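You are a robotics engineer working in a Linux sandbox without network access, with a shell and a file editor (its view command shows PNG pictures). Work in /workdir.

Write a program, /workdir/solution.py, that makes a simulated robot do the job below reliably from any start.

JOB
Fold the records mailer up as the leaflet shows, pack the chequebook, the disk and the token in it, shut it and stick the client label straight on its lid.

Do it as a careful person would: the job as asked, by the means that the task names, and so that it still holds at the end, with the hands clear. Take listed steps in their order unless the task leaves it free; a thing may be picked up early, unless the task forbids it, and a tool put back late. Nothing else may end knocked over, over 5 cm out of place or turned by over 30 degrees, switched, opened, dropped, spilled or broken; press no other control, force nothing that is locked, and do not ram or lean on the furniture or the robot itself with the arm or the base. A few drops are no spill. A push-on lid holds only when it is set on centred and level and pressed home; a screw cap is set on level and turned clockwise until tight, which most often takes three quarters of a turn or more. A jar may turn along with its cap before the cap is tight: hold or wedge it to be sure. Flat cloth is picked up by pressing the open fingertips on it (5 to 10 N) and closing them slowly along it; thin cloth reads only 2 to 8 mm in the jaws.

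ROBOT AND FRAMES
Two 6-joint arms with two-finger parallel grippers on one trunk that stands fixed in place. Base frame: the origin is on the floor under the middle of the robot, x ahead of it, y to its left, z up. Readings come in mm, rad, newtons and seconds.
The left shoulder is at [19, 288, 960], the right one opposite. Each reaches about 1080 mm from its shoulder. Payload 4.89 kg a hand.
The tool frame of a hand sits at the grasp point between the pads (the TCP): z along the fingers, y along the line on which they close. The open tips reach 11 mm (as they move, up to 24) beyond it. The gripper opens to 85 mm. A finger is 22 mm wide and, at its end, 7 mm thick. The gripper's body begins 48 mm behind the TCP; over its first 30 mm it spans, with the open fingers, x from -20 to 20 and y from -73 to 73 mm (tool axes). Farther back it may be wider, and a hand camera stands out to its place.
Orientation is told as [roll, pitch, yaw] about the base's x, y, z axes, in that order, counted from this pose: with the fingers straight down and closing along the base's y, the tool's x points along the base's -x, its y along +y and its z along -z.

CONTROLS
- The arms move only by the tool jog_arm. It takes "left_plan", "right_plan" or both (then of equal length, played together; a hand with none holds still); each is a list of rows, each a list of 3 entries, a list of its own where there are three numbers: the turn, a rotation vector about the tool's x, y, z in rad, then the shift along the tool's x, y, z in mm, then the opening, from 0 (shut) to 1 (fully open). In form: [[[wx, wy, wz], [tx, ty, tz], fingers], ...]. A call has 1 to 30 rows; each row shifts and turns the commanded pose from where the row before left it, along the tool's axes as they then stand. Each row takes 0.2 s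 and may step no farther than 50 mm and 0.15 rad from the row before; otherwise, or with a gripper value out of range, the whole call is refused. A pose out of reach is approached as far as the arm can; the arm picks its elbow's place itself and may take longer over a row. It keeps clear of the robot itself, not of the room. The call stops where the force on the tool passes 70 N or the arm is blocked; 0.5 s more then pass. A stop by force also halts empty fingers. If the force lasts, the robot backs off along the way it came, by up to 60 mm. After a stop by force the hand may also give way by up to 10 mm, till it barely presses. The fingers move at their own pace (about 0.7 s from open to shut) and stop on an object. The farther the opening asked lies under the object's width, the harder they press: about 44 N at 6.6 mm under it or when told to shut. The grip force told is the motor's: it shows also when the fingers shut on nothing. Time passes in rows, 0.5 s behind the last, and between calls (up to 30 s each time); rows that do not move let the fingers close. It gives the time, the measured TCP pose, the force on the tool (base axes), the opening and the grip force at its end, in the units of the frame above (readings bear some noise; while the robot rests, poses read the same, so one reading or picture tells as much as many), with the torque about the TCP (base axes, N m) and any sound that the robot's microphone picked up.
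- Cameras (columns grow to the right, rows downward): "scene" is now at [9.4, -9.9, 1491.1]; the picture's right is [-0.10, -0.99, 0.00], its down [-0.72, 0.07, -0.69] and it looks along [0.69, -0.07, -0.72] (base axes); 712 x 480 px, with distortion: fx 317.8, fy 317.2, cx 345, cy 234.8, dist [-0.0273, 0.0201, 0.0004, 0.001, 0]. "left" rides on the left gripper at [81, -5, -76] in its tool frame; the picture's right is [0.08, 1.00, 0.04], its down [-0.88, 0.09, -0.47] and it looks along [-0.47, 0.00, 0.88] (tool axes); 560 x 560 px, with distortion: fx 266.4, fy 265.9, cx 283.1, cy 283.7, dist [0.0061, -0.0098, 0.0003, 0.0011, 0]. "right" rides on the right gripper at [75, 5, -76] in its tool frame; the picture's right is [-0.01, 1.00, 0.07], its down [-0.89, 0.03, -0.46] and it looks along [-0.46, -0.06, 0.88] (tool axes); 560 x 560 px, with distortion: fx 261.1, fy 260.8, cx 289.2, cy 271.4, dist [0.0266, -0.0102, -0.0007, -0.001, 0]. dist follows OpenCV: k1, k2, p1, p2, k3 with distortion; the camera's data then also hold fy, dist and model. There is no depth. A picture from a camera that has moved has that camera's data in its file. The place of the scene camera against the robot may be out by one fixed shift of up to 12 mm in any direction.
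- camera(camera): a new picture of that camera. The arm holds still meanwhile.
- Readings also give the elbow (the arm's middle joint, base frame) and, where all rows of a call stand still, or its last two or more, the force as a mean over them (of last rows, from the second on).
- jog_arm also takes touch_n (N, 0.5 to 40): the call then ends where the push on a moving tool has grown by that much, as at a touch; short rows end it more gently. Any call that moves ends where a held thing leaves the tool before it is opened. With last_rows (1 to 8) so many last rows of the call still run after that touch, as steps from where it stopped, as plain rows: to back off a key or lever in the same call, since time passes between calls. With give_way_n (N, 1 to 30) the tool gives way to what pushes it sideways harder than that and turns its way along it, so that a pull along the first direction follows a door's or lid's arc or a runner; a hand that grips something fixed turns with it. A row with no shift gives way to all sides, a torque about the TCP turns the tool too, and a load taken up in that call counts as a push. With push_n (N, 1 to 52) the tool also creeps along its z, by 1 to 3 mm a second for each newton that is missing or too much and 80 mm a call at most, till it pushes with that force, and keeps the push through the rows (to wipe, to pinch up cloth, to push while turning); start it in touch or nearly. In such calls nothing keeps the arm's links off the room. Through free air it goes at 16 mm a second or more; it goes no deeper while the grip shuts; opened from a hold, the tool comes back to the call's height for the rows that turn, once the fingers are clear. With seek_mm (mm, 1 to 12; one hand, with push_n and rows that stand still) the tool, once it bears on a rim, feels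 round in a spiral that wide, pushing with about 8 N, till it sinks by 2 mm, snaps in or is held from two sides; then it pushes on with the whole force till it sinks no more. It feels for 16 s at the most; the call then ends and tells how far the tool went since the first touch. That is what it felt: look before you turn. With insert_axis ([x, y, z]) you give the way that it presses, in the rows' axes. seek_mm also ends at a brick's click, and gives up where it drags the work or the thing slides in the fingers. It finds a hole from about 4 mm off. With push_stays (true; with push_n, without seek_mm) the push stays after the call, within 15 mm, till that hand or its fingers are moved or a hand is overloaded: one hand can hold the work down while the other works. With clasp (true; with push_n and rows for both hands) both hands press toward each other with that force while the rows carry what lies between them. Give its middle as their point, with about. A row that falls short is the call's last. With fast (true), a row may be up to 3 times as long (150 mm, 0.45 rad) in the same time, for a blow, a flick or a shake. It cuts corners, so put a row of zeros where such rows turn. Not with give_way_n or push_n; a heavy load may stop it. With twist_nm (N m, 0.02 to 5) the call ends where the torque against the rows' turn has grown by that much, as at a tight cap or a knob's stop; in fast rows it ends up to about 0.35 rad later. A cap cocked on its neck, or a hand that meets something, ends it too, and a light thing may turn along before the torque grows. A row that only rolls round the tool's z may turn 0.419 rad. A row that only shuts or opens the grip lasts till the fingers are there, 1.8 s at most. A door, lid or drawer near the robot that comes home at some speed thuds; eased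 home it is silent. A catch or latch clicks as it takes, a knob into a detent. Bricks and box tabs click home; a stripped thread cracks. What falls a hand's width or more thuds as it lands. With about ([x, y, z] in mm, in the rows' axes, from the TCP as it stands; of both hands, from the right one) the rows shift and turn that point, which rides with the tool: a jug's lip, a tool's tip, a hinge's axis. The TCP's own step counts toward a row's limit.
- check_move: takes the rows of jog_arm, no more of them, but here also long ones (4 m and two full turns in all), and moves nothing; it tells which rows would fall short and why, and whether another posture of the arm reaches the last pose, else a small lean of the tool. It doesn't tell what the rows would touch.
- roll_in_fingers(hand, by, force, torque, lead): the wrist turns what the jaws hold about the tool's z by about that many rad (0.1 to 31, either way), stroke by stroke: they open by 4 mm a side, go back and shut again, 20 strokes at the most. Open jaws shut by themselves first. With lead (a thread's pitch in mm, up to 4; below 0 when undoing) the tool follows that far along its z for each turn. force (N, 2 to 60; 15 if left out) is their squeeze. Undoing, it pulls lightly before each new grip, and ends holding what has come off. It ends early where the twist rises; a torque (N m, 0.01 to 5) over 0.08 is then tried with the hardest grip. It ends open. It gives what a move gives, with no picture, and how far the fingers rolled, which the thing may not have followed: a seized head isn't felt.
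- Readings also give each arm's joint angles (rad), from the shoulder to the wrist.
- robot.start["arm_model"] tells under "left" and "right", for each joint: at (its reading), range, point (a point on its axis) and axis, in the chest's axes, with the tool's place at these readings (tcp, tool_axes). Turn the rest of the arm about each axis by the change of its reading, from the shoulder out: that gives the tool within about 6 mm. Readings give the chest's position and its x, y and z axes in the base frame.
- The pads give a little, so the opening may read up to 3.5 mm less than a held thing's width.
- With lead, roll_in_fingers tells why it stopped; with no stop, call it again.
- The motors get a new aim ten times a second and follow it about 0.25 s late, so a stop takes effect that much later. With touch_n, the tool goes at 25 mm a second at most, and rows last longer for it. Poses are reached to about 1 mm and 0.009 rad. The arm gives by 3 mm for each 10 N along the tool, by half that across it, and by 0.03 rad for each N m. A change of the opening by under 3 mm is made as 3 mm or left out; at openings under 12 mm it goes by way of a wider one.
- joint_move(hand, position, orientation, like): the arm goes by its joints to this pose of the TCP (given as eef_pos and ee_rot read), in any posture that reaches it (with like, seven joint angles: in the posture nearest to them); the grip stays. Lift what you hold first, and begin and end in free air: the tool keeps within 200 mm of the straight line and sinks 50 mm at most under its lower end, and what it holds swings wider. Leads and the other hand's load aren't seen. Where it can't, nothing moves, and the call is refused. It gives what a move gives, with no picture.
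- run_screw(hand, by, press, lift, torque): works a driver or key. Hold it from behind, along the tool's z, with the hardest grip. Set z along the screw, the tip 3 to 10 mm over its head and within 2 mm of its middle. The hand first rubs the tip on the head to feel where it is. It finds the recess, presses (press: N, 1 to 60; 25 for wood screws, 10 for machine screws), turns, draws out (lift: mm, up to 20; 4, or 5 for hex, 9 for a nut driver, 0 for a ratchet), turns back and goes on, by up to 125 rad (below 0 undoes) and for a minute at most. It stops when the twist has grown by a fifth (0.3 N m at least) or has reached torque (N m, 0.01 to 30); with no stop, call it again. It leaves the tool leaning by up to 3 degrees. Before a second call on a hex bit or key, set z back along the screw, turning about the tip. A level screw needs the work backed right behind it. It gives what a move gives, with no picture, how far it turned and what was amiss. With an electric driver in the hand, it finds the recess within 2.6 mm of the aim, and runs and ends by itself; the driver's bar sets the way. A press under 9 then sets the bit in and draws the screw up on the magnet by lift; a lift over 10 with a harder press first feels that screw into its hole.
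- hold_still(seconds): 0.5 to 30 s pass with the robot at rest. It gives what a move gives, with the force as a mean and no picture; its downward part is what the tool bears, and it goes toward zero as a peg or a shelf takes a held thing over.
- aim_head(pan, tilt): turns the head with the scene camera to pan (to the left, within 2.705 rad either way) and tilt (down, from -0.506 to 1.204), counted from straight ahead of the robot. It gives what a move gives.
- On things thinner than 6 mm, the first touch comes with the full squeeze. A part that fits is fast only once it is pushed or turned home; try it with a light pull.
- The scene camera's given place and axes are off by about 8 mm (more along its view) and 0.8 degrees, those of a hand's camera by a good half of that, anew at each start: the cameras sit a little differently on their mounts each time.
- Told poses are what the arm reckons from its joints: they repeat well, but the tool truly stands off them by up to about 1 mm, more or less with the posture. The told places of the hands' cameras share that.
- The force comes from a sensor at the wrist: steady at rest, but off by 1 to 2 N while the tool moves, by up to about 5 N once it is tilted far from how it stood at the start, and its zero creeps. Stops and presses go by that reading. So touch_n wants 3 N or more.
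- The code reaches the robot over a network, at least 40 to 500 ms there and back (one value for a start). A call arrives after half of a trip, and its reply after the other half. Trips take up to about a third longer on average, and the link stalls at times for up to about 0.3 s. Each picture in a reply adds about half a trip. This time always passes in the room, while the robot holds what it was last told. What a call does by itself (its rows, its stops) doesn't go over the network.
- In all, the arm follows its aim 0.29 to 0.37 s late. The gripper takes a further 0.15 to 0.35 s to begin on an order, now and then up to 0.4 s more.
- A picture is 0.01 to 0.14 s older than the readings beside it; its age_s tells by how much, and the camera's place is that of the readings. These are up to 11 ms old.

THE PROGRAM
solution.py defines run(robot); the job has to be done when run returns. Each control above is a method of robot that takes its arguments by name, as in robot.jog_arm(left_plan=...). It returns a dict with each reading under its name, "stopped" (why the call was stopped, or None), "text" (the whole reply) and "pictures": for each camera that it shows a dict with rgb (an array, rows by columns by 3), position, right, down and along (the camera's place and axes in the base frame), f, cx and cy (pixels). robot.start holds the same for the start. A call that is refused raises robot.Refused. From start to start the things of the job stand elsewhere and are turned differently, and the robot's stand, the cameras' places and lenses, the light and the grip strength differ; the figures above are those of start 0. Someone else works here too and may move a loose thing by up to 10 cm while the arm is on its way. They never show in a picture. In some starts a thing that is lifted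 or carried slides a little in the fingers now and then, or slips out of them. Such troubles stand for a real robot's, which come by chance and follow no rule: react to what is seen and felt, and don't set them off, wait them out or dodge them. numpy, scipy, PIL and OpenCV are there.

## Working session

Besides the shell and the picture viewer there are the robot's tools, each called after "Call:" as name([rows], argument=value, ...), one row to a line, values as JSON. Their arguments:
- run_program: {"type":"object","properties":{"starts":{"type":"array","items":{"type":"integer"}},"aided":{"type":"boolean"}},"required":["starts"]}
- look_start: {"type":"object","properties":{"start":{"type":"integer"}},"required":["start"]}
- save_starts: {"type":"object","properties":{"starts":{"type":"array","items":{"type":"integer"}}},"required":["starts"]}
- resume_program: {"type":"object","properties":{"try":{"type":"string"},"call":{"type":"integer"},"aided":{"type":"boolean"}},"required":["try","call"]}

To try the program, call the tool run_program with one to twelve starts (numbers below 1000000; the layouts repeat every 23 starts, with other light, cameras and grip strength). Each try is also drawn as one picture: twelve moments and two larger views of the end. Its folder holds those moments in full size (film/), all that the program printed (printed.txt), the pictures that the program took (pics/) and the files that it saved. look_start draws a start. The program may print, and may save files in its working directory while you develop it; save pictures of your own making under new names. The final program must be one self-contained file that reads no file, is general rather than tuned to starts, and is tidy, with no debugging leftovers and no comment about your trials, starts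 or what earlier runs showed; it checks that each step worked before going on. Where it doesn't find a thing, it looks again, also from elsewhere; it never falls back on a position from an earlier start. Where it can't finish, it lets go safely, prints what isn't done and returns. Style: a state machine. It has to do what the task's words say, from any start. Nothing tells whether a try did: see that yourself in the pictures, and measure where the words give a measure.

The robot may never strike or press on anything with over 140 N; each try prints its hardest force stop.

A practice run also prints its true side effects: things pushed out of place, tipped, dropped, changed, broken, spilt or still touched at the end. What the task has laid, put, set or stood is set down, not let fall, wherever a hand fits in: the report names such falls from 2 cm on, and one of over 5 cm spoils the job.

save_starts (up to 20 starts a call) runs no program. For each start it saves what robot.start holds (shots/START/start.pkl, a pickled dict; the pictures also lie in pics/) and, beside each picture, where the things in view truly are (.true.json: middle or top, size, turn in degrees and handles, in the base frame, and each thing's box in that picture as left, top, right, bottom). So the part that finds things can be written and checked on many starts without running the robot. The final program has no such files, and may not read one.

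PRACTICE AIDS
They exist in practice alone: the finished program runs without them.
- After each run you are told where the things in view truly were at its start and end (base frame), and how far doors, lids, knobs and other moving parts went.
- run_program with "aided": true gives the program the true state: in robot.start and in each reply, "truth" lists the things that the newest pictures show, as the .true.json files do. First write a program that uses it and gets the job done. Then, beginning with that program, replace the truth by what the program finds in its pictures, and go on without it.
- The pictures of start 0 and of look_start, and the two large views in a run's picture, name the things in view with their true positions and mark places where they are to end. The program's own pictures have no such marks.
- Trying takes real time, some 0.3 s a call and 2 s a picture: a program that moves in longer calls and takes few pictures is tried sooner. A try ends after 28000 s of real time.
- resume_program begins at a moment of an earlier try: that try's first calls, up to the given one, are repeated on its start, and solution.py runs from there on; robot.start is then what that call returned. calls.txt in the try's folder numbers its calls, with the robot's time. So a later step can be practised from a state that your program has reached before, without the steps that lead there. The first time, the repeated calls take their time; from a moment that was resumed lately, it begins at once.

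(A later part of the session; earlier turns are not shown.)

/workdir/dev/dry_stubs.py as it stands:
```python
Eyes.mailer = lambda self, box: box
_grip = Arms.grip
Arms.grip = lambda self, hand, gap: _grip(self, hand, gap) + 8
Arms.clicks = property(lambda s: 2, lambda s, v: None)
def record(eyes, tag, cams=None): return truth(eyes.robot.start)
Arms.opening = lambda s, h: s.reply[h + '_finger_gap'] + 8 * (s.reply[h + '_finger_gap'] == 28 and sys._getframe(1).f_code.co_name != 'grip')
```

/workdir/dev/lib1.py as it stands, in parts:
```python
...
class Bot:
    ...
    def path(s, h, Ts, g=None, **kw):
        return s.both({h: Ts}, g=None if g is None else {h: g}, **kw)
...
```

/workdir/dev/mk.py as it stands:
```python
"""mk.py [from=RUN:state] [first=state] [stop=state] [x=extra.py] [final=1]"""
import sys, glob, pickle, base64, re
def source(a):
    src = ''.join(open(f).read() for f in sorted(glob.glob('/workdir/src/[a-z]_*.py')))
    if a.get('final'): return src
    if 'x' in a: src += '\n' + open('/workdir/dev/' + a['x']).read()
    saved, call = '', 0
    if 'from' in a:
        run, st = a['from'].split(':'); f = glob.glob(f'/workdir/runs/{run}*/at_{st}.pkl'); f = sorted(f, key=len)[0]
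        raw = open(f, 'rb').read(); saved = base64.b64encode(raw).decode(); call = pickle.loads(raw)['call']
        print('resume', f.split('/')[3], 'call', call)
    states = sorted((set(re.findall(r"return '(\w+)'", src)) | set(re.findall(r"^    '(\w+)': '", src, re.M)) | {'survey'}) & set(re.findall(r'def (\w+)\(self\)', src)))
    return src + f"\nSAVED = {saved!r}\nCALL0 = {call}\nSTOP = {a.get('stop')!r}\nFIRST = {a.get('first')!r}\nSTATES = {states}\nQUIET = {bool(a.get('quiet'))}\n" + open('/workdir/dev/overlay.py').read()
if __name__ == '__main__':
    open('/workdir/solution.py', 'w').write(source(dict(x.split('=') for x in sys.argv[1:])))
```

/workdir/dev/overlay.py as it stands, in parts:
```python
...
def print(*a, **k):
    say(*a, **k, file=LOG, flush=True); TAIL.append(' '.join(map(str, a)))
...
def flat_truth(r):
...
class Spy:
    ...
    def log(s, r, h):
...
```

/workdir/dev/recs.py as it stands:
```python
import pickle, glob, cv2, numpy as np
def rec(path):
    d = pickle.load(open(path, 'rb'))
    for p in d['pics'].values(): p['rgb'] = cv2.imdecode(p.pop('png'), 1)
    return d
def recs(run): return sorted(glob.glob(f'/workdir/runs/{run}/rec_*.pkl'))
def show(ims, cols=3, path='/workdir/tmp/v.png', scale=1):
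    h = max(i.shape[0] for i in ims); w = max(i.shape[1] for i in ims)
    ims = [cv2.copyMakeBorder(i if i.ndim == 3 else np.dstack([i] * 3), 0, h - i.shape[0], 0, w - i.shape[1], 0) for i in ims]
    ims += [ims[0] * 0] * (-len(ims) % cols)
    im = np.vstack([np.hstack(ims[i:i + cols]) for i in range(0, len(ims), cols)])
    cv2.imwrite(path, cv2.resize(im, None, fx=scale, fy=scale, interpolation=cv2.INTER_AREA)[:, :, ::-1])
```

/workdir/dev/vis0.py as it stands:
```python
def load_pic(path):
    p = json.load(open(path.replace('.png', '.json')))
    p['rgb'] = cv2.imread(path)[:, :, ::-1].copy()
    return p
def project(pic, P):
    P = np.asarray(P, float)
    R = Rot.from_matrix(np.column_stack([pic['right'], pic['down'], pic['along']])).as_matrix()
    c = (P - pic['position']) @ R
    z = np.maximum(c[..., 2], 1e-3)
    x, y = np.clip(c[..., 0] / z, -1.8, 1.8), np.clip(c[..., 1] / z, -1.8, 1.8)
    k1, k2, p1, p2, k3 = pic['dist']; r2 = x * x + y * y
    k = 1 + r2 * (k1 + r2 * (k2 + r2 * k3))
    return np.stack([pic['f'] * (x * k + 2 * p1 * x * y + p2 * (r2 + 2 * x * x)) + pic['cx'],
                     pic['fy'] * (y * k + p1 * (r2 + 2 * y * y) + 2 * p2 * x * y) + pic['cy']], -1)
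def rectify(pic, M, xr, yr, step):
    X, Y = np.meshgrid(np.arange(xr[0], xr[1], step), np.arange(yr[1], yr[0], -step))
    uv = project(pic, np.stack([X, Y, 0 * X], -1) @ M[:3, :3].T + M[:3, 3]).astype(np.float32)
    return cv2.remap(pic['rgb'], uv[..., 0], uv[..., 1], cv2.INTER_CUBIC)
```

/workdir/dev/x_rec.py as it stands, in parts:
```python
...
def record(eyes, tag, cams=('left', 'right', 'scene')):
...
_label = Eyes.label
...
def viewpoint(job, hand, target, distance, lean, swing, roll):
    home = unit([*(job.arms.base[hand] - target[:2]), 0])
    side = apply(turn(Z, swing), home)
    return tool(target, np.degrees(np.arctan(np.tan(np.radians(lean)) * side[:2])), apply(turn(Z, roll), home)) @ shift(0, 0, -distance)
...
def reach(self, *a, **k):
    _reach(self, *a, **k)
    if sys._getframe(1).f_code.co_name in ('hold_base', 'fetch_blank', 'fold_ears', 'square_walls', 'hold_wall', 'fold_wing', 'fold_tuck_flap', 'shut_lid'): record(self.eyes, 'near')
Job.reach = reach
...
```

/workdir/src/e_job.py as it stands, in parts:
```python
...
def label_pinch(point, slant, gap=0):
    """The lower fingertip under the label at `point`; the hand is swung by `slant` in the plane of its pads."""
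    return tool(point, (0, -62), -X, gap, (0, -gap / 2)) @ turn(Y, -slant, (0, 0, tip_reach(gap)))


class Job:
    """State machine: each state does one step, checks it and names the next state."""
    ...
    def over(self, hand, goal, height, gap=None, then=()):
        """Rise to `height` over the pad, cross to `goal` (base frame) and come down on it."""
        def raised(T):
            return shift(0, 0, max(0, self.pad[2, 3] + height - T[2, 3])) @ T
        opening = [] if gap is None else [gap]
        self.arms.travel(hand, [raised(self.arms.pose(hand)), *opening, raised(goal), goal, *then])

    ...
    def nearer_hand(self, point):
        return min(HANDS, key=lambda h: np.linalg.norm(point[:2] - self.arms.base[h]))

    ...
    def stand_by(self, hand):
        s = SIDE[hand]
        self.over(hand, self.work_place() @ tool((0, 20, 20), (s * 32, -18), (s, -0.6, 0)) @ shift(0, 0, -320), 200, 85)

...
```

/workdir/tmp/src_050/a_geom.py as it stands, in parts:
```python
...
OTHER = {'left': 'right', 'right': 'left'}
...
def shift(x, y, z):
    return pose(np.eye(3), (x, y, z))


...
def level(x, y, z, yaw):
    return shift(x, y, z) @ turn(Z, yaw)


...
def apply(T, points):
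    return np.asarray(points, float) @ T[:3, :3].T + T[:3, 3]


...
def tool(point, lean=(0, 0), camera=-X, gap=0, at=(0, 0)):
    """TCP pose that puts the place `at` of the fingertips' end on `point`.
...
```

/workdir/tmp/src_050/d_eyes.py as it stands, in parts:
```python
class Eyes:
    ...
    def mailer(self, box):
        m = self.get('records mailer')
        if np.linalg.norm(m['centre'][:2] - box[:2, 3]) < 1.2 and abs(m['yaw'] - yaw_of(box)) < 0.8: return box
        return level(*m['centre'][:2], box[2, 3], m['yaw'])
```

View /workdir/tmp/v.png

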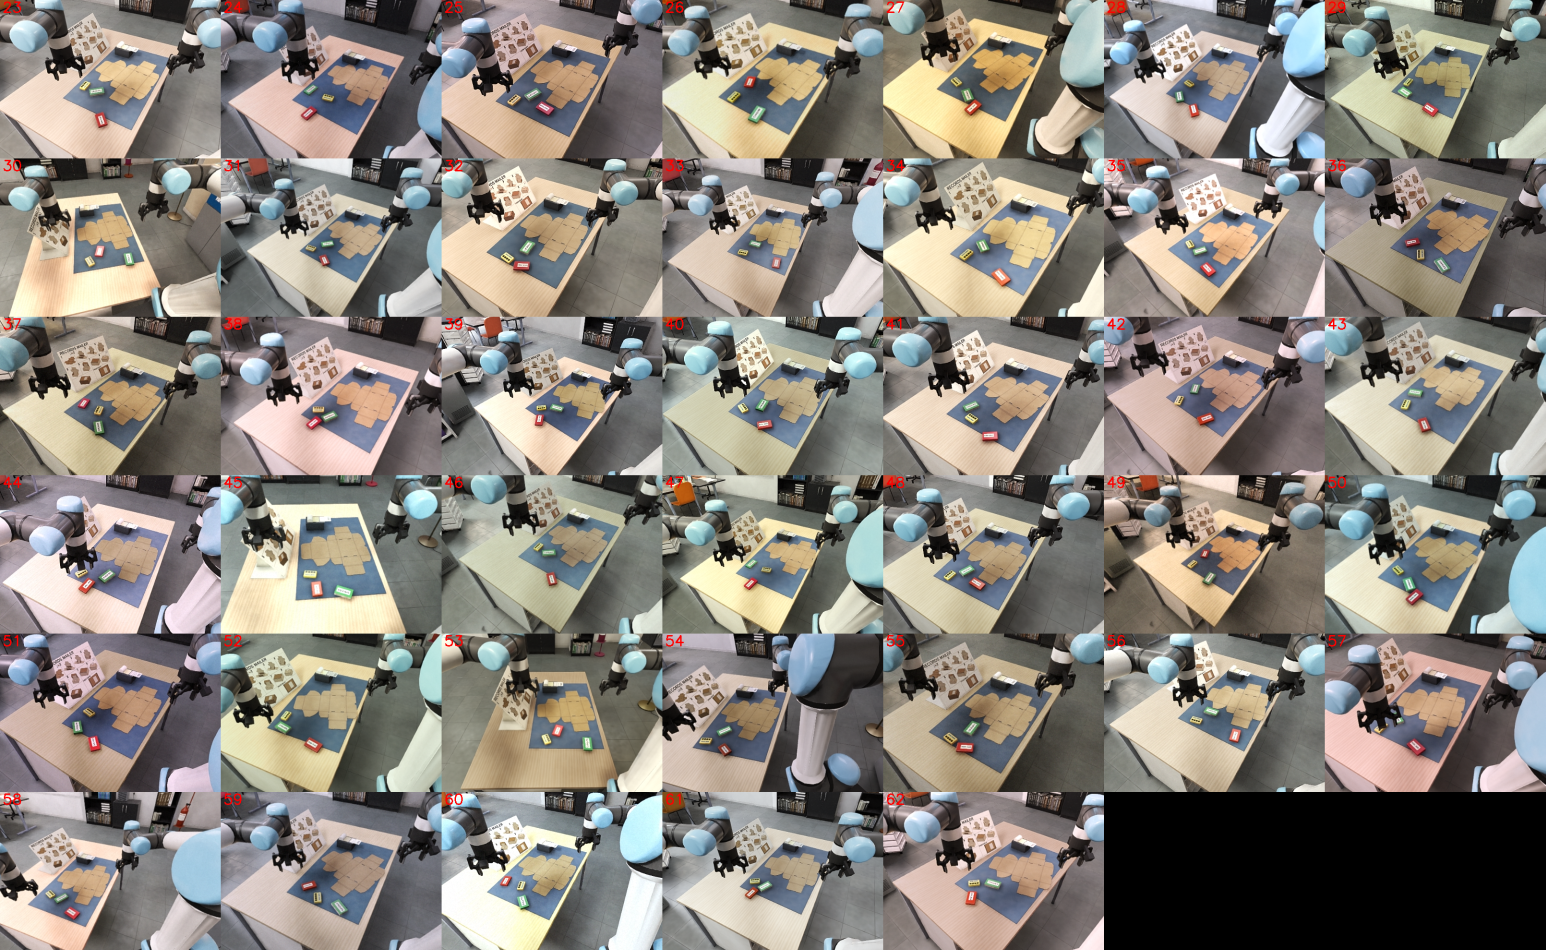

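```bash
cd /workdir && cat > dev/common.py <<'E'
import sys, json, os, time; sys.path.insert(0, '/workdir/dev')
from recs import *
import mk
_cwd = os.getcwd(); os.makedirs('/tmp/dry', exist_ok=True); os.chdir('/tmp/dry'); exec(mk.source({'quiet': 1})); os.chdir(_cwd); print = say
np.set_printoptions(precision=2, suppress=True, linewidth=220)
def start_of(n):
    st = pickle.load(open(f'/workdir/shots/{n}/start.pkl', 'rb')); d = {}
    for c in ('scene', 'left', 'right'):
        for t in json.load(open(f'/workdir/shots/{n}/pics/000_{c}.true.json'))['things']: d[t['name']] = t
    st['truth'] = list(d.values()); M = flat_truth(st); L = d['client label']
    return st, d, M, level(*L['centre'][:2], M[2, 3], L['yaw']) @ shift(-246, -43, 0)
E
cat > tmp/t.py <<'E'
exec(open('dev/common.py').read()); Rot=Rotation; exec(open('dev/vis0.py').read())
rng=np.random.default_rng(0)
def samp(p,T,P):
    uv=project(p,apply(T,np.c_[P,np.zeros(len(P))])).round().astype(int); h,w=p['rgb'].shape[:2]
    ok=(uv[:,0]>=0)&(uv[:,0]<w)&(uv[:,1]>=0)&(uv[:,1]<(h if w>h else 300))
    c=p['rgb'][uv[ok,1],uv[ok,0]].astype(float)
    return np.median(c,0) if ok.sum()>25 else np.full(3,np.nan)
def uv(c): c=np.log(c+10); return np.array([c[0]-c[1],c[1]-c[2]])
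rows=[]
for n in range(63):
    st,d,M,pad=start_of(n)
    for cam in ('scene','right','left'):
        p=st['pictures'][cam]
        card=samp(p,M,rng.uniform((-200,-35),(200,35),(300,2))); pd=samp(p,pad,rng.uniform((-340,-200),(-270,200),(300,2))); desk=samp(p,pad,rng.uniform((-560,-200),(-410,250),(300,2)))
        rows.append((n,cam,card,desk,pd))
A=np.array([[*uv(r[2]),*uv(r[3]),*uv(r[4]),r[2][1],r[3][1],r[4][1]] for r in rows])
q=lambda x: np.nanpercentile(x,[0,5,25,50,75,95,100])
for k,x in dict(cardu=A[:,0],cardv=A[:,1],desku=A[:,2],deskv=A[:,3],padu=A[:,4],padv=A[:,5],cd_u=A[:,0]-A[:,2],cd_v=A[:,1]-A[:,3],cp_u=A[:,0]-A[:,4],cp_v=A[:,1]-A[:,5],cardG=A[:,6],dG=np.log(A[:,7]/A[:,6]),pG=np.log(A[:,8]/A[:,6]),cd=np.hypot(A[:,0]-A[:,2],A[:,1]-A[:,3])).items(): print(k,q(x))
o=np.argsort(np.nan_to_num(A[:,0]-A[:,2],nan=9))
for i in o[:12]: print(rows[i], A[i,:2]-A[i,2:4])
E
python3 tmp/t.py
```

```text
cardu [0.02 0.08 0.12 0.15 0.2  0.27 0.35]
cardv [0.13 0.16 0.22 0.27 0.33 0.44 0.61]
desku [-0.06  0.    0.04  0.09  0.12  0.19  0.24]
deskv [0.04 0.06 0.1  0.15 0.21 0.31 0.41]
padu [-0.33 -0.25 -0.17 -0.12 -0.08 -0.02  0.12]
padv [-0.3  -0.26 -0.21 -0.17 -0.12 -0.06  0.  ]
cd_u [-0.05  0.01  0.05  0.08  0.11  0.18  0.24]
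cd_v [-0.06  0.01  0.07  0.11  0.15  0.22  0.26]
cp_u [0.08 0.18 0.25 0.28 0.32 0.4  0.44]
cp_v [0.24 0.32 0.39 0.43 0.47 0.57 0.65]
cardG [101.   120.38 143.62 158.   173.75 189.62 216.  ]
dG [-0.04  0.02  0.14  0.23  0.33  0.52  0.72]
pG [-0.74 -0.64 -0.49 -0.41 -0.32 -0.21 -0.01]
cd [0.03 0.07 0.11 0.15 0.19 0.25 0.3 ]
(6, 'scene', array([187. , 169.5, 123. ]), array([225. , 193.5, 154. ]), array([ 99., 116., 135.])) [-0.05  0.08]
(4, 'scene', array([171., 153., 127.]), array([212. , 184. , 172.5]), array([102., 112., 127.])) [-0.03  0.11]
(4, 'left', array([190.5, 174. , 138. ]), array([248., 220., 197.]), array([118., 139., 143.])) [-0.03  0.11]
(7, 'scene', array([184., 151., 125.]), array([226., 186., 165.]), array([100., 111., 136.])) [0.   0.06]
(57, 'scene', array([206. , 167. , 131.5]), array([240., 196., 187.]), array([81. , 81.5, 98.5])) [0.01 0.18]
(55, 'right', array([206., 190., 132.]), array([195. , 182.5, 130. ]), array([ 96., 107., 113.])) [0.01 0.02]
(34, 'scene', array([240., 216., 157.]), array([240.5, 220. , 180.5]), array([120. , 131.5, 148. ])) [0.02 0.11]
(33, 'scene', array([205., 180., 134.]), array([212. , 189.5, 167.5]), array([110., 120., 134.])) [0.02 0.16]
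(34, 'left', array([204., 182., 148.]), array([214.5, 195. , 181.5]), array([106., 117., 158.])) [0.02 0.13]
(24, 'scene', array([184. , 148.5, 123.5]), array([219. , 180.5, 167. ]), array([ 66.,  83., 111.])) [0.02 0.1 ]
(53, 'scene', array([200., 171., 112.]), array([194. , 170. , 131.5]), array([ 95., 111., 124.])) [0.02 0.15]
(52, 'scene', array([195., 178., 138.]), array([222.5, 209. , 160. ]), array([68.5, 85. , 96.5])) [ 0.03 -0.01]
```

```bash
cd /workdir && cat > tmp/t.py <<'E'
import sys; sys.path.insert(0,'dev')
from recs import *
g=lambda n,c: rec(f'runs/050_start5/rec_{n:03d}.pkl')['pics'][c]['rgb']
show([g(24,'right'),g(61,'right'),g(296,'right'),g(318,'right'),g(367,'right'),g(374,'right'),g(374,'left'),g(401,'right')],4,scale=0.68)
E
python3 tmp/t.py
```

```text
(no output)
```

View /workdir/tmp/v.png

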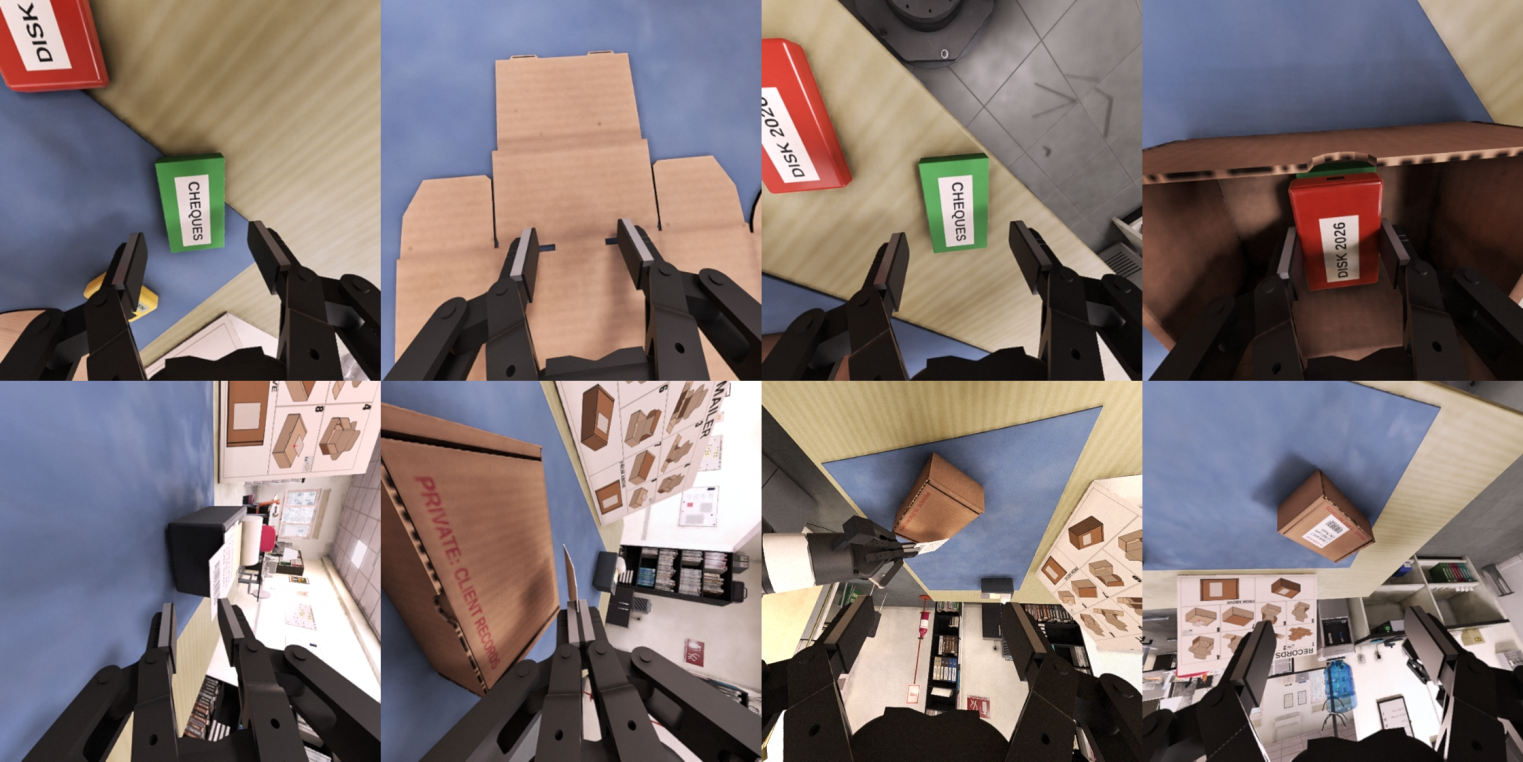

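```bash
cd /workdir && cat >> dev/x_rec.py <<'E'
def before(name, fn):
    old = getattr(Job, name)
    def new(self):
        fn(self); return old(self)
    new.__code__ = new.__code__.replace(co_name=name); setattr(Job, name, new)
def _sq(self):
    self.stand_by('left'); self.box = self.eyes.mailer(self.box)
before('square_walls', _sq)
def _both(self):
    h = self.nearer_hand(self.box[:3, 3]); self.stand_by(h); self.stand_by(OTHER[h]); self.box = self.eyes.mailer(self.box)
before('pack', _both)
def _inside(self):
    h = self.nearer_hand(self.box[:3, 3])
    self.reach(h, tool((0, -10, 130), camera=-Y, gap=85), 85); record(self.eyes, 'inside', [h]); _both(self)
before('shut_lid', _inside)
def _lv(self):
    self.box = self.eyes.mailer(self.box)
    L = _label(self.eyes)
    self.over('right', viewpoint(self, 'right', apply(L, (0, -20, 0)), 130, 38, 0, -90), 200, 85); record(self.eyes, 'labelview', ['right', 'scene'])
before('fetch_label', _lv)
def _held(self):
    self.reach('right', shift(0, 0, 12) @ label_pinch((19, -15, 108), self.slant), 0, 170)
    self.reach('left', tool((19, 10, 105), (-15, 15), -Y) @ shift(0, 0, -140), 85, 240); record(self.eyes, 'held'); self.stand_by('left')
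before('stick_label', _held)
_pl = Job.press_label
def press_label(self):
    _pl(self); self.reach('right', tool((10, 20, 190), camera=-Y), 85); record(self.eyes, 'final', ['right']); self.stand_by('right'); return 'done'
Job.press_label = press_label
E
sed -i "s/('hold_base', 'fetch_blank', 'fold_ears', 'square_walls', 'hold_wall', 'fold_wing', 'fold_tuck_flap', 'shut_lid')/('hold_base', 'fetch_blank', 'square_walls', 'hold_wall')/" dev/x_rec.py
X=x_rec.py python3 dev/dry.py | grep -v "^near press_tabs"; python3 dev/mk.py x=x_rec.py; df -h /workdir | tail -1
```

```text
4 TROUBLE ik; 5 TROUBLE ik; 6 TROUBLE ik; 7 TROUBLE ik; 8 TROUBLE ik; 12 TROUBLE ik; 13 TROUBLE ik; 14 TROUBLE ik; 21 TROUBLE ik; 22 TROUBLE ik; 1 TROUBLE ik; 2 TROUBLE ik; 9 TROUBLE ik; 10 TROUBLE ik; 11 TROUBLE ik; 15 TROUBLE ik; 16 TROUBLE ik; 17 TROUBLE ik; 18 TROUBLE ik; 19 TROUBLE ik; 20 TROUBLE ik; 
stretch left fold_wing:10<fold_wings:4 2 starts; worst 0.42@1 0.42@16
stretch left fold_wing:11<fold_wings:4 2 starts; worst 0.44@1 0.45@16
stretch left fold_wing:17<fold_wings:4 2 starts; worst 0.42@1 0.42@16
stretch left _held:2<stick_label:1 8 starts; worst 0.16@4 0.23@15 0.23@21
IKFAIL left _held:2<stick_label:1 9 starts; worst -231@4 -209@15 -190@5
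low left press_tabs_home:14<lock_right_wall:3 6 starts; worst 98@7 98@22 99@13
limit2 right clear_space:7 1 starts; worst 0.19@7
limit2 right set_down:1<sd:2 1 starts; worst 0.18@7
leaflet left fold_ears:10<fold_left_ears:1 2 starts; worst 25@7 25@22
leaflet left fold_ears:11<fold_left_ears:1 2 starts; worst 25@7 25@22
limit2 right stand_by:2<stick_label:13 2 starts; worst 0.13@21 0.15@7
/dev/vda        252G  4.2G   77G   6% /
```

```bash
cd /workdir && sed -i "s/tool((19, 10, 105), (-15, 15), -Y) @ shift(0, 0, -140), 85, 240)/tool((19, 15, 105), (-28, -3), -Y) @ shift(0, 0, -115), 85, 200)/" dev/x_rec.py; X=x_rec.py python3 dev/dry.py | grep -v "^near press_tabs"; python3 dev/mk.py x=x_rec.py
```

```text
stretch left fold_wing:10<fold_wings:4 2 starts; worst 0.42@1 0.42@16
stretch left fold_wing:11<fold_wings:4 2 starts; worst 0.44@1 0.45@16
stretch left fold_wing:17<fold_wings:4 2 starts; worst 0.42@1 0.42@16
limit2 right stand_by:2<stick_label:13 3 starts; worst 0.13@21 0.15@7 0.18@4
low left press_tabs_home:14<lock_right_wall:3 6 starts; worst 98@7 98@22 99@13
limit2 right clear_space:7 1 starts; worst 0.19@7
limit2 right set_down:1<sd:2 1 starts; worst 0.18@7
leaflet left fold_ears:10<fold_left_ears:1 2 starts; worst 25@7 25@22
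leaflet left fold_ears:11<fold_left_ears:1 2 starts; worst 25@7 25@22
stretch right raise_back_wall:10 1 starts; worst 0.49@12
stretch right pick:3<clear_space:6 1 starts; worst 0.34@14
```

Call:
run_program(starts=[55,52,53,4,60,22,57,35,49,23], aided=true)

```text
start 55: the program ran to its end; ended at 460 s after 270 calls; force stops 1, the hardest at 108 N; side effects: none; picture: runs/053_start55/film.png
truly, at the start (base frame, mm): records mailer middle [794.0, -229.0, 746.0], turned -36.0 degrees; chequebook middle [701.0, 14.0, 752.0], turned 147.0 degrees; records mailer inside top [796.0, -225.0, 748.0], turned -36.0 degrees; disk middle [567.0, 52.0, 753.0], turned 80.0 degrees; token middle [635.0, 130.0, 753.0], turned -137.0 degrees; client label middle [1068.0, -272.0, 816.0], turned -38.0 degrees; records mailer left front ear middle [647.0, -235.0, 747.0], turned to 0.1 degrees (shut 90.0, open 0.0); records mailer front wall middle [738.0, -304.0, 746.0], turned to 0.0 degrees (shut 90.0, open 0.0); records mailer left outer wall middle [693.0, -154.0, 746.0], turned to -0.0 degrees (shut 90.0, open 0.0); records mailer left wall top middle [662.0, -132.0, 746.0], turned to 0.0 degrees (shut 90.0, open 0.0); records mailer left inner wall middle [632.0, -109.0, 746.0], turned to 0.0 degrees (shut 90.0, open 0.0); records mailer left lid wing middle [819.0, -17.0, 746.0], turned to 0.0 degrees (shut 90.0, open 0.0); records mailer right front ear middle [830.0, -370.0, 746.0], turned to -0.0 degrees (shut 90.0, open 0.0); records mailer left back ear middle [757.0, -87.0, 746.0], turned to 0.0 degrees (shut 90.0, open 0.0)
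truly, at the end (base frame, mm): records mailer middle [650.0, -109.0, 804.0], turned 5.0 degrees; chequebook middle [702.0, 175.0, 752.0], turned 101.0 degrees; disk middle [337.0, 36.0, 749.0], turned 7.0 degrees; token middle [389.0, -43.0, 749.0], turned -173.0 degrees; records mailer front wall middle [648.0, -85.0, 868.0], turned to 90.9 degrees (shut 90.0, open 0.0); records mailer left wall top middle [557.0, -49.0, 816.0], turned to 85.9 degrees (shut 90.0, open 0.0); records mailer right wall top middle [731.0, -33.0, 816.0], turned to 81.7 degrees (shut 90.0, open 0.0); records mailer left front ear middle [560.0, -90.0, 841.0], turned to 89.5 degrees (shut 90.0, open 0.0); records mailer left inner wall middle [563.0, -82.0, 810.0], turned to 93.4 degrees (shut 90.0, open 0.0); records mailer right inner wall middle [730.0, -66.0, 810.0], turned to 97.6 degrees (shut 90.0, open 0.0); records mailer back wall middle [646.0, -65.0, 752.0], turned to 90.8 degrees (shut 90.0, open 0.0); records mailer lid middle [638.0, 25.0, 752.0], turned to -16.0 degrees (shut 90.0, open 0.0); records mailer left outer wall middle [556.0, -83.0, 810.0], turned to 89.6 degrees (shut 90.0, open 0.0); records mailer right outer wall middle [738.0, -67.0, 810.0], turned to 89.7 degrees (shut 90.0, open 0.0); records mailer right lid wing middle [719.0, 35.0, 778.0], turned to 84.1 degrees (shut 90.0, open 0.0); records mailer left lid wing middle [550.0, 20.0, 777.0], turned to 71.4 degrees (shut 90.0, open 0.0)
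truly, parts that move: records mailer left front ear turns from 90 (shut) to 0 (open) degrees: 0.1 at the start, -78.7 to 172 on the way, 89.5 at the end; records mailer front wall turns from 90 (shut) to 0 (open) degrees: 0 at the start, 0 to 161.6 on the way, 90.9 at the end; records mailer left outer wall turns from 90 (shut) to 0 (open) degrees: -0 at the start, -0 to 90.4 on the way, 89.6 at the end; records mailer left wall top turns from 90 (shut) to 0 (open) degrees: 0 at the start, 0 to 86.7 on the way, 85.9 at the end; records mailer left inner wall turns from 90 (shut) to 0 (open) degrees: 0 at the start, 0 to 108.8 on the way, 93.4 at the end; records mailer left lid wing turns from 90 (shut) to 0 (open) degrees: 0 at the start, 0 to 159.5 on the way, 71.4 at the end; records mailer right front ear turns from 90 (shut) to 0 (open) degrees: -0 at the start, -78.7 to 165.8 on the way, 89.5 at the end; records mailer left back ear turns from 90 (shut) to 0 (open) degrees: 0 at the start, -75.8 to 164.5 on the way, 89.5 at the end
== pack call 250 t=433
TROUBLE stopped in row 16 (right hand): the force on the tool passed its limit at 108 N (the readings are from after the stop); the commanded pose is

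start 52: the program ran to its end; ended at 672 s after 394 calls; force stops 1, the hardest at 70 N; side effects: none; picture: runs/053_start52/film.png
truly, at the start (base frame, mm): records mailer middle [813.0, -333.0, 738.0], turned -20.0 degrees; chequebook middle [693.0, 60.0, 745.0], turned -140.0 degrees; records mailer inside top [815.0, -329.0, 740.0], turned -20.0 degrees; disk middle [518.0, -89.0, 744.0], turned -139.0 degrees; token middle [788.0, 31.0, 745.0], turned -38.0 degrees; client label middle [1088.0, -377.0, 807.0], turned -39.0 degrees; records mailer left front ear middle [675.0, -382.0, 738.0], turned to -0.0 degrees (shut 90.0, open 0.0); records mailer left wall top middle [659.0, -278.0, 738.0], turned to -0.0 degrees (shut 90.0, open 0.0); records mailer left inner wall middle [624.0, -266.0, 738.0], turned to -0.0 degrees (shut 90.0, open 0.0); records mailer left outer wall middle [695.0, -291.0, 738.0], turned to 0.0 degrees (shut 90.0, open 0.0); records mailer front wall middle [782.0, -421.0, 738.0], turned to 0.0 degrees (shut 90.0, open 0.0); records mailer left back ear middle [737.0, -208.0, 738.0], turned to 0.0 degrees (shut 90.0, open 0.0); records mailer right front ear middle [890.0, -458.0, 738.0], turned to -0.0 degrees (shut 90.0, open 0.0); records mailer left lid wing middle [776.0, -123.0, 738.0], turned to 0.0 degrees (shut 90.0, open 0.0); records mailer back wall middle [845.0, -245.0, 738.0], turned to -0.0 degrees (shut 90.0, open 0.0); blue desk pad middle [869.0, -258.0, 735.0], turned -39.0 degrees
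truly, at the end (base frame, mm): client label middle [666.0, -142.0, 807.0], turned -80.0 degrees; records mailer left wall top middle [648.0, -36.0, 807.0], turned to 94.0 degrees (shut 90.0, open 0.0); records mailer right wall top middle [678.0, -209.0, 808.0], turned to 81.9 degrees (shut 90.0, open 0.0); records mailer left lid wing middle [650.0, -43.0, 779.0], turned to 88.6 degrees (shut 90.0, open 0.0); records mailer right front ear middle [645.0, -214.0, 772.0], turned to 89.5 degrees (shut 90.0, open 0.0); records mailer left outer wall middle [647.0, -32.0, 773.0], turned to 89.6 degrees (shut 90.0, open 0.0); records mailer left inner wall middle [648.0, -39.0, 773.0], turned to 85.8 degrees (shut 90.0, open 0.0); records mailer right lid wing middle [678.0, -201.0, 779.0], turned to 89.2 degrees (shut 90.0, open 0.0); records mailer right outer wall middle [678.0, -212.0, 773.0], turned to 89.7 degrees (shut 90.0, open 0.0); records mailer right inner wall middle [677.0, -205.0, 774.0], turned to 97.5 degrees (shut 90.0, open 0.0); records mailer lid middle [663.0, -122.0, 805.0], turned to 91.5 degrees (shut 90.0, open 0.0); records mailer front wall middle [604.0, -132.0, 773.0], turned to 89.4 degrees (shut 90.0, open 0.0); records mailer tuck flap middle [607.0, -132.0, 772.0], turned to 88.1 degrees (shut 90.0, open 0.0); records mailer back wall middle [720.0, -112.0, 773.0], turned to 90.8 degrees (shut 90.0, open 0.0); blue desk pad middle [869.0, -259.0, 735.0], turned -39.0 degrees
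truly, parts that move: records mailer left front ear turns from 90 (shut) to 0 (open) degrees: -0 at the start, -77.6 to 169.7 on the way, 89.5 at the end; records mailer left wall top turns from 90 (shut) to 0 (open) degrees: -0 at the start, -0 to 99.4 on the way, 94 at the end; records mailer left inner wall turns from 90 (shut) to 0 (open) degrees: -0 at the start, -0 to 115.2 on the way, 85.8 at the end; records mailer left outer wall turns from 90 (shut) to 0 (open) degrees: 0 at the start, 0 to 90.4 on the way, 89.6 at the end; records mailer front wall turns from 90 (shut) to 0 (open) degrees: 0 at the start, 0 to 161.4 on the way, 89.4 at the end; records mailer left back ear turns from 90 (shut) to 0 (open) degrees: 0 at the start, -77.4 to 168.1 on the way, 89.5 at the end; records mailer right front ear turns from 90 (shut) to 0 (open) degrees: -0 at the start, -77.6 to 171 on the way, 89.5 at the end; records mailer left lid wing turns from 90 (shut) to 0 (open) degrees: 0 at the start, 0 to 160.9 on the way, 88.6 at the end
== press_label call 371 t=637

start 53: the program ran to its end; ended at 608 s after 390 calls; force stops 0; side effects: none; picture: runs/053_start53/film.png
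truly, at the start (base frame, mm): records mailer middle [803.0, -289.0, 750.0], turned -2.0 degrees; chequebook middle [459.0, -281.0, 756.0], turned -11.0 degrees; records mailer inside top [803.0, -285.0, 751.0], turned -2.0 degrees; disk middle [591.0, -112.0, 756.0], turned -25.0 degrees; token middle [528.0, -29.0, 756.0], turned 14.0 degrees; client label middle [1062.0, -185.0, 819.0], turned -8.0 degrees; records mailer left front ear middle [686.0, -376.0, 750.0], turned to -0.0 degrees (shut 90.0, open 0.0); records mailer left wall top middle [640.0, -282.0, 750.0], turned to -0.0 degrees (shut 90.0, open 0.0); records mailer left inner wall middle [603.0, -280.0, 750.0], turned to -0.0 degrees (shut 90.0, open 0.0); records mailer left outer wall middle [678.0, -284.0, 750.0], turned to 0.0 degrees (shut 90.0, open 0.0); records mailer front wall middle [799.0, -382.0, 750.0], turned to 0.0 degrees (shut 90.0, open 0.0); records mailer left back ear middle [694.0, -192.0, 750.0], turned to 0.0 degrees (shut 90.0, open 0.0); records mailer back wall middle [807.0, -195.0, 750.0], turned to -0.0 degrees (shut 90.0, open 0.0); records mailer right front ear middle [913.0, -386.0, 750.0], turned to -0.0 degrees (shut 90.0, open 0.0); blue desk pad middle [813.0, -196.0, 746.0], turned -8.0 degrees; records mailer left lid wing middle [706.0, -99.0, 750.0], turned to 0.0 degrees (shut 90.0, open 0.0)
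truly, at the end (base frame, mm): client label middle [568.0, -211.0, 818.0], turned -66.0 degrees; records mailer left wall top middle [524.0, -112.0, 819.0], turned to 93.9 degrees (shut 90.0, open 0.0); records mailer right wall top middle [596.0, -272.0, 819.0], turned to 85.6 degrees (shut 90.0, open 0.0); records mailer left lid wing middle [529.0, -119.0, 791.0], turned to 88.5 degrees (shut 90.0, open 0.0); records mailer right lid wing middle [594.0, -265.0, 791.0], turned to 89.2 degrees (shut 90.0, open 0.0); records mailer left outer wall middle [523.0, -109.0, 785.0], turned to 89.6 degrees (shut 90.0, open 0.0); records mailer right outer wall middle [597.0, -276.0, 785.0], turned to 89.6 degrees (shut 90.0, open 0.0); records mailer right inner wall middle [595.0, -269.0, 785.0], turned to 93.8 degrees (shut 90.0, open 0.0); records mailer left inner wall middle [526.0, -116.0, 784.0], turned to 86.1 degrees (shut 90.0, open 0.0); records mailer lid middle [561.0, -192.0, 817.0], turned to 91.5 degrees (shut 90.0, open 0.0); records mailer front wall middle [506.0, -217.0, 784.0], turned to 89.4 degrees (shut 90.0, open 0.0); records mailer tuck flap middle [509.0, -215.0, 783.0], turned to 88.1 degrees (shut 90.0, open 0.0); records mailer back wall middle [614.0, -169.0, 785.0], turned to 90.8 degrees (shut 90.0, open 0.0); blue desk pad middle [814.0, -197.0, 746.0], turned -8.0 degrees
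truly, parts that move: records mailer left front ear turns from 90 (shut) to 0 (open) degrees: -0 at the start, -78.4 to 171.7 on the way, 89.5 at the end; records mailer left wall top turns from 90 (shut) to 0 (open) degrees: -0 at the start, -0 to 97.7 on the way, 93.9 at the end; records mailer left inner wall turns from 90 (shut) to 0 (open) degrees: -0 at the start, -0 to 109.1 on the way, 86.1 at the end; records mailer left outer wall turns from 90 (shut) to 0 (open) degrees: 0 at the start, 0 to 90.4 on the way, 89.6 at the end; records mailer front wall turns from 90 (shut) to 0 (open) degrees: 0 at the start, 0 to 161.5 on the way, 89.4 at the end; records mailer left back ear turns from 90 (shut) to 0 (open) degrees: 0 at the start, -77.4 to 170 on the way, 89.5 at the end; records mailer back wall turns from 90 (shut) to 0 (open) degrees: -0 at the start, -0.6 to 161.2 on the way, 90.8 at the end; records mailer right front ear turns from 90 (shut) to 0 (open) degrees: -0 at the start, -78.4 to 169.5 on the way, 89.5 at the end
== press_label call 367 t=576

start 4: the program ran to its end; ended at 627 s after 396 calls; force stops 0; side effects: none; picture: runs/053_start4/film.png
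truly, at the start (base frame, mm): records mailer middle [724.0, -493.0, 731.0], turned -66.0 degrees; chequebook middle [618.0, -160.0, 737.0], turned 179.0 degrees; records mailer inside top [728.0, -492.0, 732.0], turned -66.0 degrees; disk middle [524.0, -163.0, 737.0], turned -65.0 degrees; token middle [750.0, -129.0, 737.0], turned -161.0 degrees; client label middle [983.0, -598.0, 800.0], turned -52.0 degrees; records mailer left front ear middle [594.0, -426.0, 731.0], turned to -0.0 degrees (shut 90.0, open 0.0); records mailer front wall middle [639.0, -531.0, 731.0], turned to 0.0 degrees (shut 90.0, open 0.0); records mailer left outer wall middle [674.0, -378.0, 731.0], turned to 0.0 degrees (shut 90.0, open 0.0); records mailer left wall top middle [659.0, -344.0, 731.0], turned to -0.0 degrees (shut 90.0, open 0.0); records mailer left inner wall middle [644.0, -310.0, 731.0], turned to -0.0 degrees (shut 90.0, open 0.0); records mailer right front ear middle [685.0, -635.0, 731.0], turned to -0.0 degrees (shut 90.0, open 0.0); records mailer left back ear middle [763.0, -352.0, 731.0], turned to 0.0 degrees (shut 90.0, open 0.0); records mailer right outer wall middle [774.0, -608.0, 731.0], turned to 0.0 degrees (shut 90.0, open 0.0); blue desk pad middle [795.0, -434.0, 727.0], turned -52.0 degrees; records mailer back wall middle [810.0, -456.0, 731.0], turned to -0.0 degrees (shut 90.0, open 0.0)
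truly, at the end (base frame, mm): client label middle [624.0, -272.0, 799.0], turned -96.0 degrees; records mailer left wall top middle [633.0, -166.0, 800.0], turned to 94.5 degrees (shut 90.0, open 0.0); records mailer right wall top middle [614.0, -341.0, 800.0], turned to 85.7 degrees (shut 90.0, open 0.0); records mailer left lid wing middle [634.0, -174.0, 772.0], turned to 88.6 degrees (shut 90.0, open 0.0); records mailer left outer wall middle [633.0, -163.0, 766.0], turned to 89.6 degrees (shut 90.0, open 0.0); records mailer right lid wing middle [616.0, -333.0, 772.0], turned to 89.2 degrees (shut 90.0, open 0.0); records mailer right outer wall middle [613.0, -344.0, 766.0], turned to 89.6 degrees (shut 90.0, open 0.0); records mailer left inner wall middle [633.0, -170.0, 765.0], turned to 85.4 degrees (shut 90.0, open 0.0); records mailer right inner wall middle [614.0, -337.0, 766.0], turned to 93.6 degrees (shut 90.0, open 0.0); records mailer lid middle [624.0, -254.0, 798.0], turned to 91.5 degrees (shut 90.0, open 0.0); records mailer front wall middle [564.0, -247.0, 765.0], turned to 89.4 degrees (shut 90.0, open 0.0); records mailer tuck flap middle [567.0, -247.0, 764.0], turned to 88.1 degrees (shut 90.0, open 0.0); records mailer back wall middle [681.0, -260.0, 766.0], turned to 90.8 degrees (shut 90.0, open 0.0); blue desk pad middle [795.0, -434.0, 727.0], turned -51.0 degrees
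truly, parts that move: records mailer left front ear turns from 90 (shut) to 0 (open) degrees: -0 at the start, -78.1 to 171.3 on the way, 89.5 at the end; records mailer front wall turns from 90 (shut) to 0 (open) degrees: 0 at the start, 0 to 161.5 on the way, 89.4 at the end; records mailer left outer wall turns from 90 (shut) to 0 (open) degrees: 0 at the start, 0 to 90.4 on the way, 89.6 at the end; records mailer left wall top turns from 90 (shut) to 0 (open) degrees: -0 at the start, -0 to 99 on the way, 94.5 at the end; records mailer left inner wall turns from 90 (shut) to 0 (open) degrees: -0 at the start, -0 to 111.6 on the way, 85.4 at the end; records mailer right front ear turns from 90 (shut) to 0 (open) degrees: -0 at the start, -78.1 to 170.3 on the way, 89.5 at the end; records mailer left back ear turns from 90 (shut) to 0 (open) degrees: 0 at the start, -76.7 to 166.9 on the way, 89.5 at the end; records mailer right outer wall turns from 90 (shut) to 0 (open) degrees: 0 at the start, 0 to 90.4 on the way, 89.6 at the end
== press_label call 373 t=595

start 60: the program ran to its end; ended at 645 s after 396 calls; force stops 0; side effects: none; picture: runs/053_start60/film.png
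truly, at the start (base frame, mm): records mailer middle [802.0, -279.0, 743.0], turned -46.0 degrees; chequebook middle [595.0, -4.0, 749.0], turned 6.0 degrees; records mailer inside top [805.0, -276.0, 744.0], turned -46.0 degrees; disk middle [813.0, 84.0, 749.0], turned -26.0 degrees; token middle [735.0, -13.0, 749.0], turned 158.0 degrees; client label middle [1075.0, -343.0, 812.0], turned -43.0 degrees; records mailer front wall middle [736.0, -344.0, 743.0], turned to 0.0 degrees (shut 90.0, open 0.0); records mailer right front ear middle [816.0, -425.0, 743.0], turned to -0.0 degrees (shut 90.0, open 0.0); records mailer left front ear middle [657.0, -262.0, 743.0], turned to -0.0 degrees (shut 90.0, open 0.0); records mailer right outer wall middle [890.0, -369.0, 743.0], turned to 0.0 degrees (shut 90.0, open 0.0); records mailer left outer wall middle [715.0, -189.0, 743.0], turned to 0.0 degrees (shut 90.0, open 0.0); records mailer right wall top middle [917.0, -396.0, 743.0], turned to -0.0 degrees (shut 90.0, open 0.0); records mailer left wall top middle [688.0, -162.0, 743.0], turned to -0.0 degrees (shut 90.0, open 0.0); records mailer right inner wall middle [943.0, -422.0, 743.0], turned to -0.0 degrees (shut 90.0, open 0.0); records mailer left inner wall middle [662.0, -135.0, 743.0], turned to -0.0 degrees (shut 90.0, open 0.0); records mailer back wall middle [869.0, -213.0, 743.0], turned to -0.0 degrees (shut 90.0, open 0.0)
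truly, at the end (base frame, mm): client label middle [670.0, -82.0, 811.0], turned -87.0 degrees; records mailer left wall top middle [664.0, 25.0, 811.0], turned to 93.5 degrees (shut 90.0, open 0.0); records mailer right wall top middle [673.0, -150.0, 812.0], turned to 83.9 degrees (shut 90.0, open 0.0); records mailer left lid wing middle [666.0, 17.0, 784.0], turned to 89.0 degrees (shut 90.0, open 0.0); records mailer right lid wing middle [674.0, -143.0, 784.0], turned to 89.2 degrees (shut 90.0, open 0.0); records mailer left outer wall middle [664.0, 28.0, 777.0], turned to 89.6 degrees (shut 90.0, open 0.0); records mailer right outer wall middle [673.0, -154.0, 777.0], turned to 89.6 degrees (shut 90.0, open 0.0); records mailer right inner wall middle [673.0, -147.0, 778.0], turned to 95.4 degrees (shut 90.0, open 0.0); records mailer left inner wall middle [664.0, 21.0, 777.0], turned to 86.0 degrees (shut 90.0, open 0.0); records mailer lid middle [669.0, -63.0, 809.0], turned to 91.5 degrees (shut 90.0, open 0.0); records mailer front wall middle [609.0, -66.0, 777.0], turned to 89.4 degrees (shut 90.0, open 0.0); records mailer tuck flap middle [612.0, -66.0, 776.0], turned to 88.1 degrees (shut 90.0, open 0.0); records mailer back wall middle [727.0, -60.0, 777.0], turned to 90.8 degrees (shut 90.0, open 0.0); blue desk pad middle [866.0, -209.0, 739.0], turned -43.0 degrees
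truly, parts that move: records mailer front wall turns from 90 (shut) to 0 (open) degrees: 0 at the start, 0 to 161.4 on the way, 89.4 at the end; records mailer right front ear turns from 90 (shut) to 0 (open) degrees: -0 at the start, -76.9 to 171.6 on the way, 89.5 at the end; records mailer left front ear turns from 90 (shut) to 0 (open) degrees: -0 at the start, -76.9 to 171.6 on the way, 89.5 at the end; records mailer right outer wall turns from 90 (shut) to 0 (open) degrees: 0 at the start, 0 to 90.4 on the way, 89.6 at the end; records mailer left outer wall turns from 90 (shut) to 0 (open) degrees: 0 at the start, 0 to 90.4 on the way, 89.6 at the end; records mailer right wall top turns from 90 (shut) to 0 (open) degrees: -0 at the start, -0 to 95.8 on the way, 83.9 at the end; records mailer left wall top turns from 90 (shut) to 0 (open) degrees: -0 at the start, -0 to 97.2 on the way, 93.5 at the end; records mailer right inner wall turns from 90 (shut) to 0 (open) degrees: -0 at the start, -0 to 109.7 on the way, 95.4 at the end
== press_label call 373 t=611

start 22: the program ran to its end; ended at 290 s after 187 calls; force stops 0; side effects: records right side is still touched; records right inner is still touched; records disk is still touched; picture: runs/053_start22/film.png
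truly, at the start (base frame, mm): records mailer middle [826.0, -272.0, 735.0], turned -1.0 degrees; chequebook middle [483.0, -172.0, 741.0], turned 61.0 degrees; records mailer inside top [826.0, -268.0, 736.0], turned -1.0 degrees; disk middle [523.0, -37.0, 742.0], turned 0.0 degrees; token middle [627.0, -10.0, 741.0], turned 77.0 degrees; client label middle [1079.0, -157.0, 804.0], turned -4.0 degrees; records mailer left inner wall middle [625.0, -270.0, 735.0], turned to -0.0 degrees (shut 90.0, open 0.0); records mailer left front ear middle [711.0, -363.0, 735.0], turned to -0.0 degrees (shut 90.0, open 0.0); records mailer left wall top middle [663.0, -271.0, 735.0], turned to -0.0 degrees (shut 90.0, open 0.0); records mailer left lid wing middle [723.0, -86.0, 735.0], turned to 0.0 degrees (shut 90.0, open 0.0); records mailer left outer wall middle [701.0, -271.0, 735.0], turned to 0.0 degrees (shut 90.0, open 0.0); mailer leaflet middle [848.0, 191.0, 862.0], turned -8.0 degrees; records mailer tuck flap middle [829.0, 1.0, 735.0], turned to -0.0 degrees (shut 90.0, open 0.0); records mailer left back ear middle [713.0, -179.0, 735.0], turned to 0.0 degrees (shut 90.0, open 0.0); records mailer front wall middle [825.0, -365.0, 735.0], turned to 0.0 degrees (shut 90.0, open 0.0); records mailer lid middle [828.0, -87.0, 735.0], turned to -0.0 degrees (shut 90.0, open 0.0)
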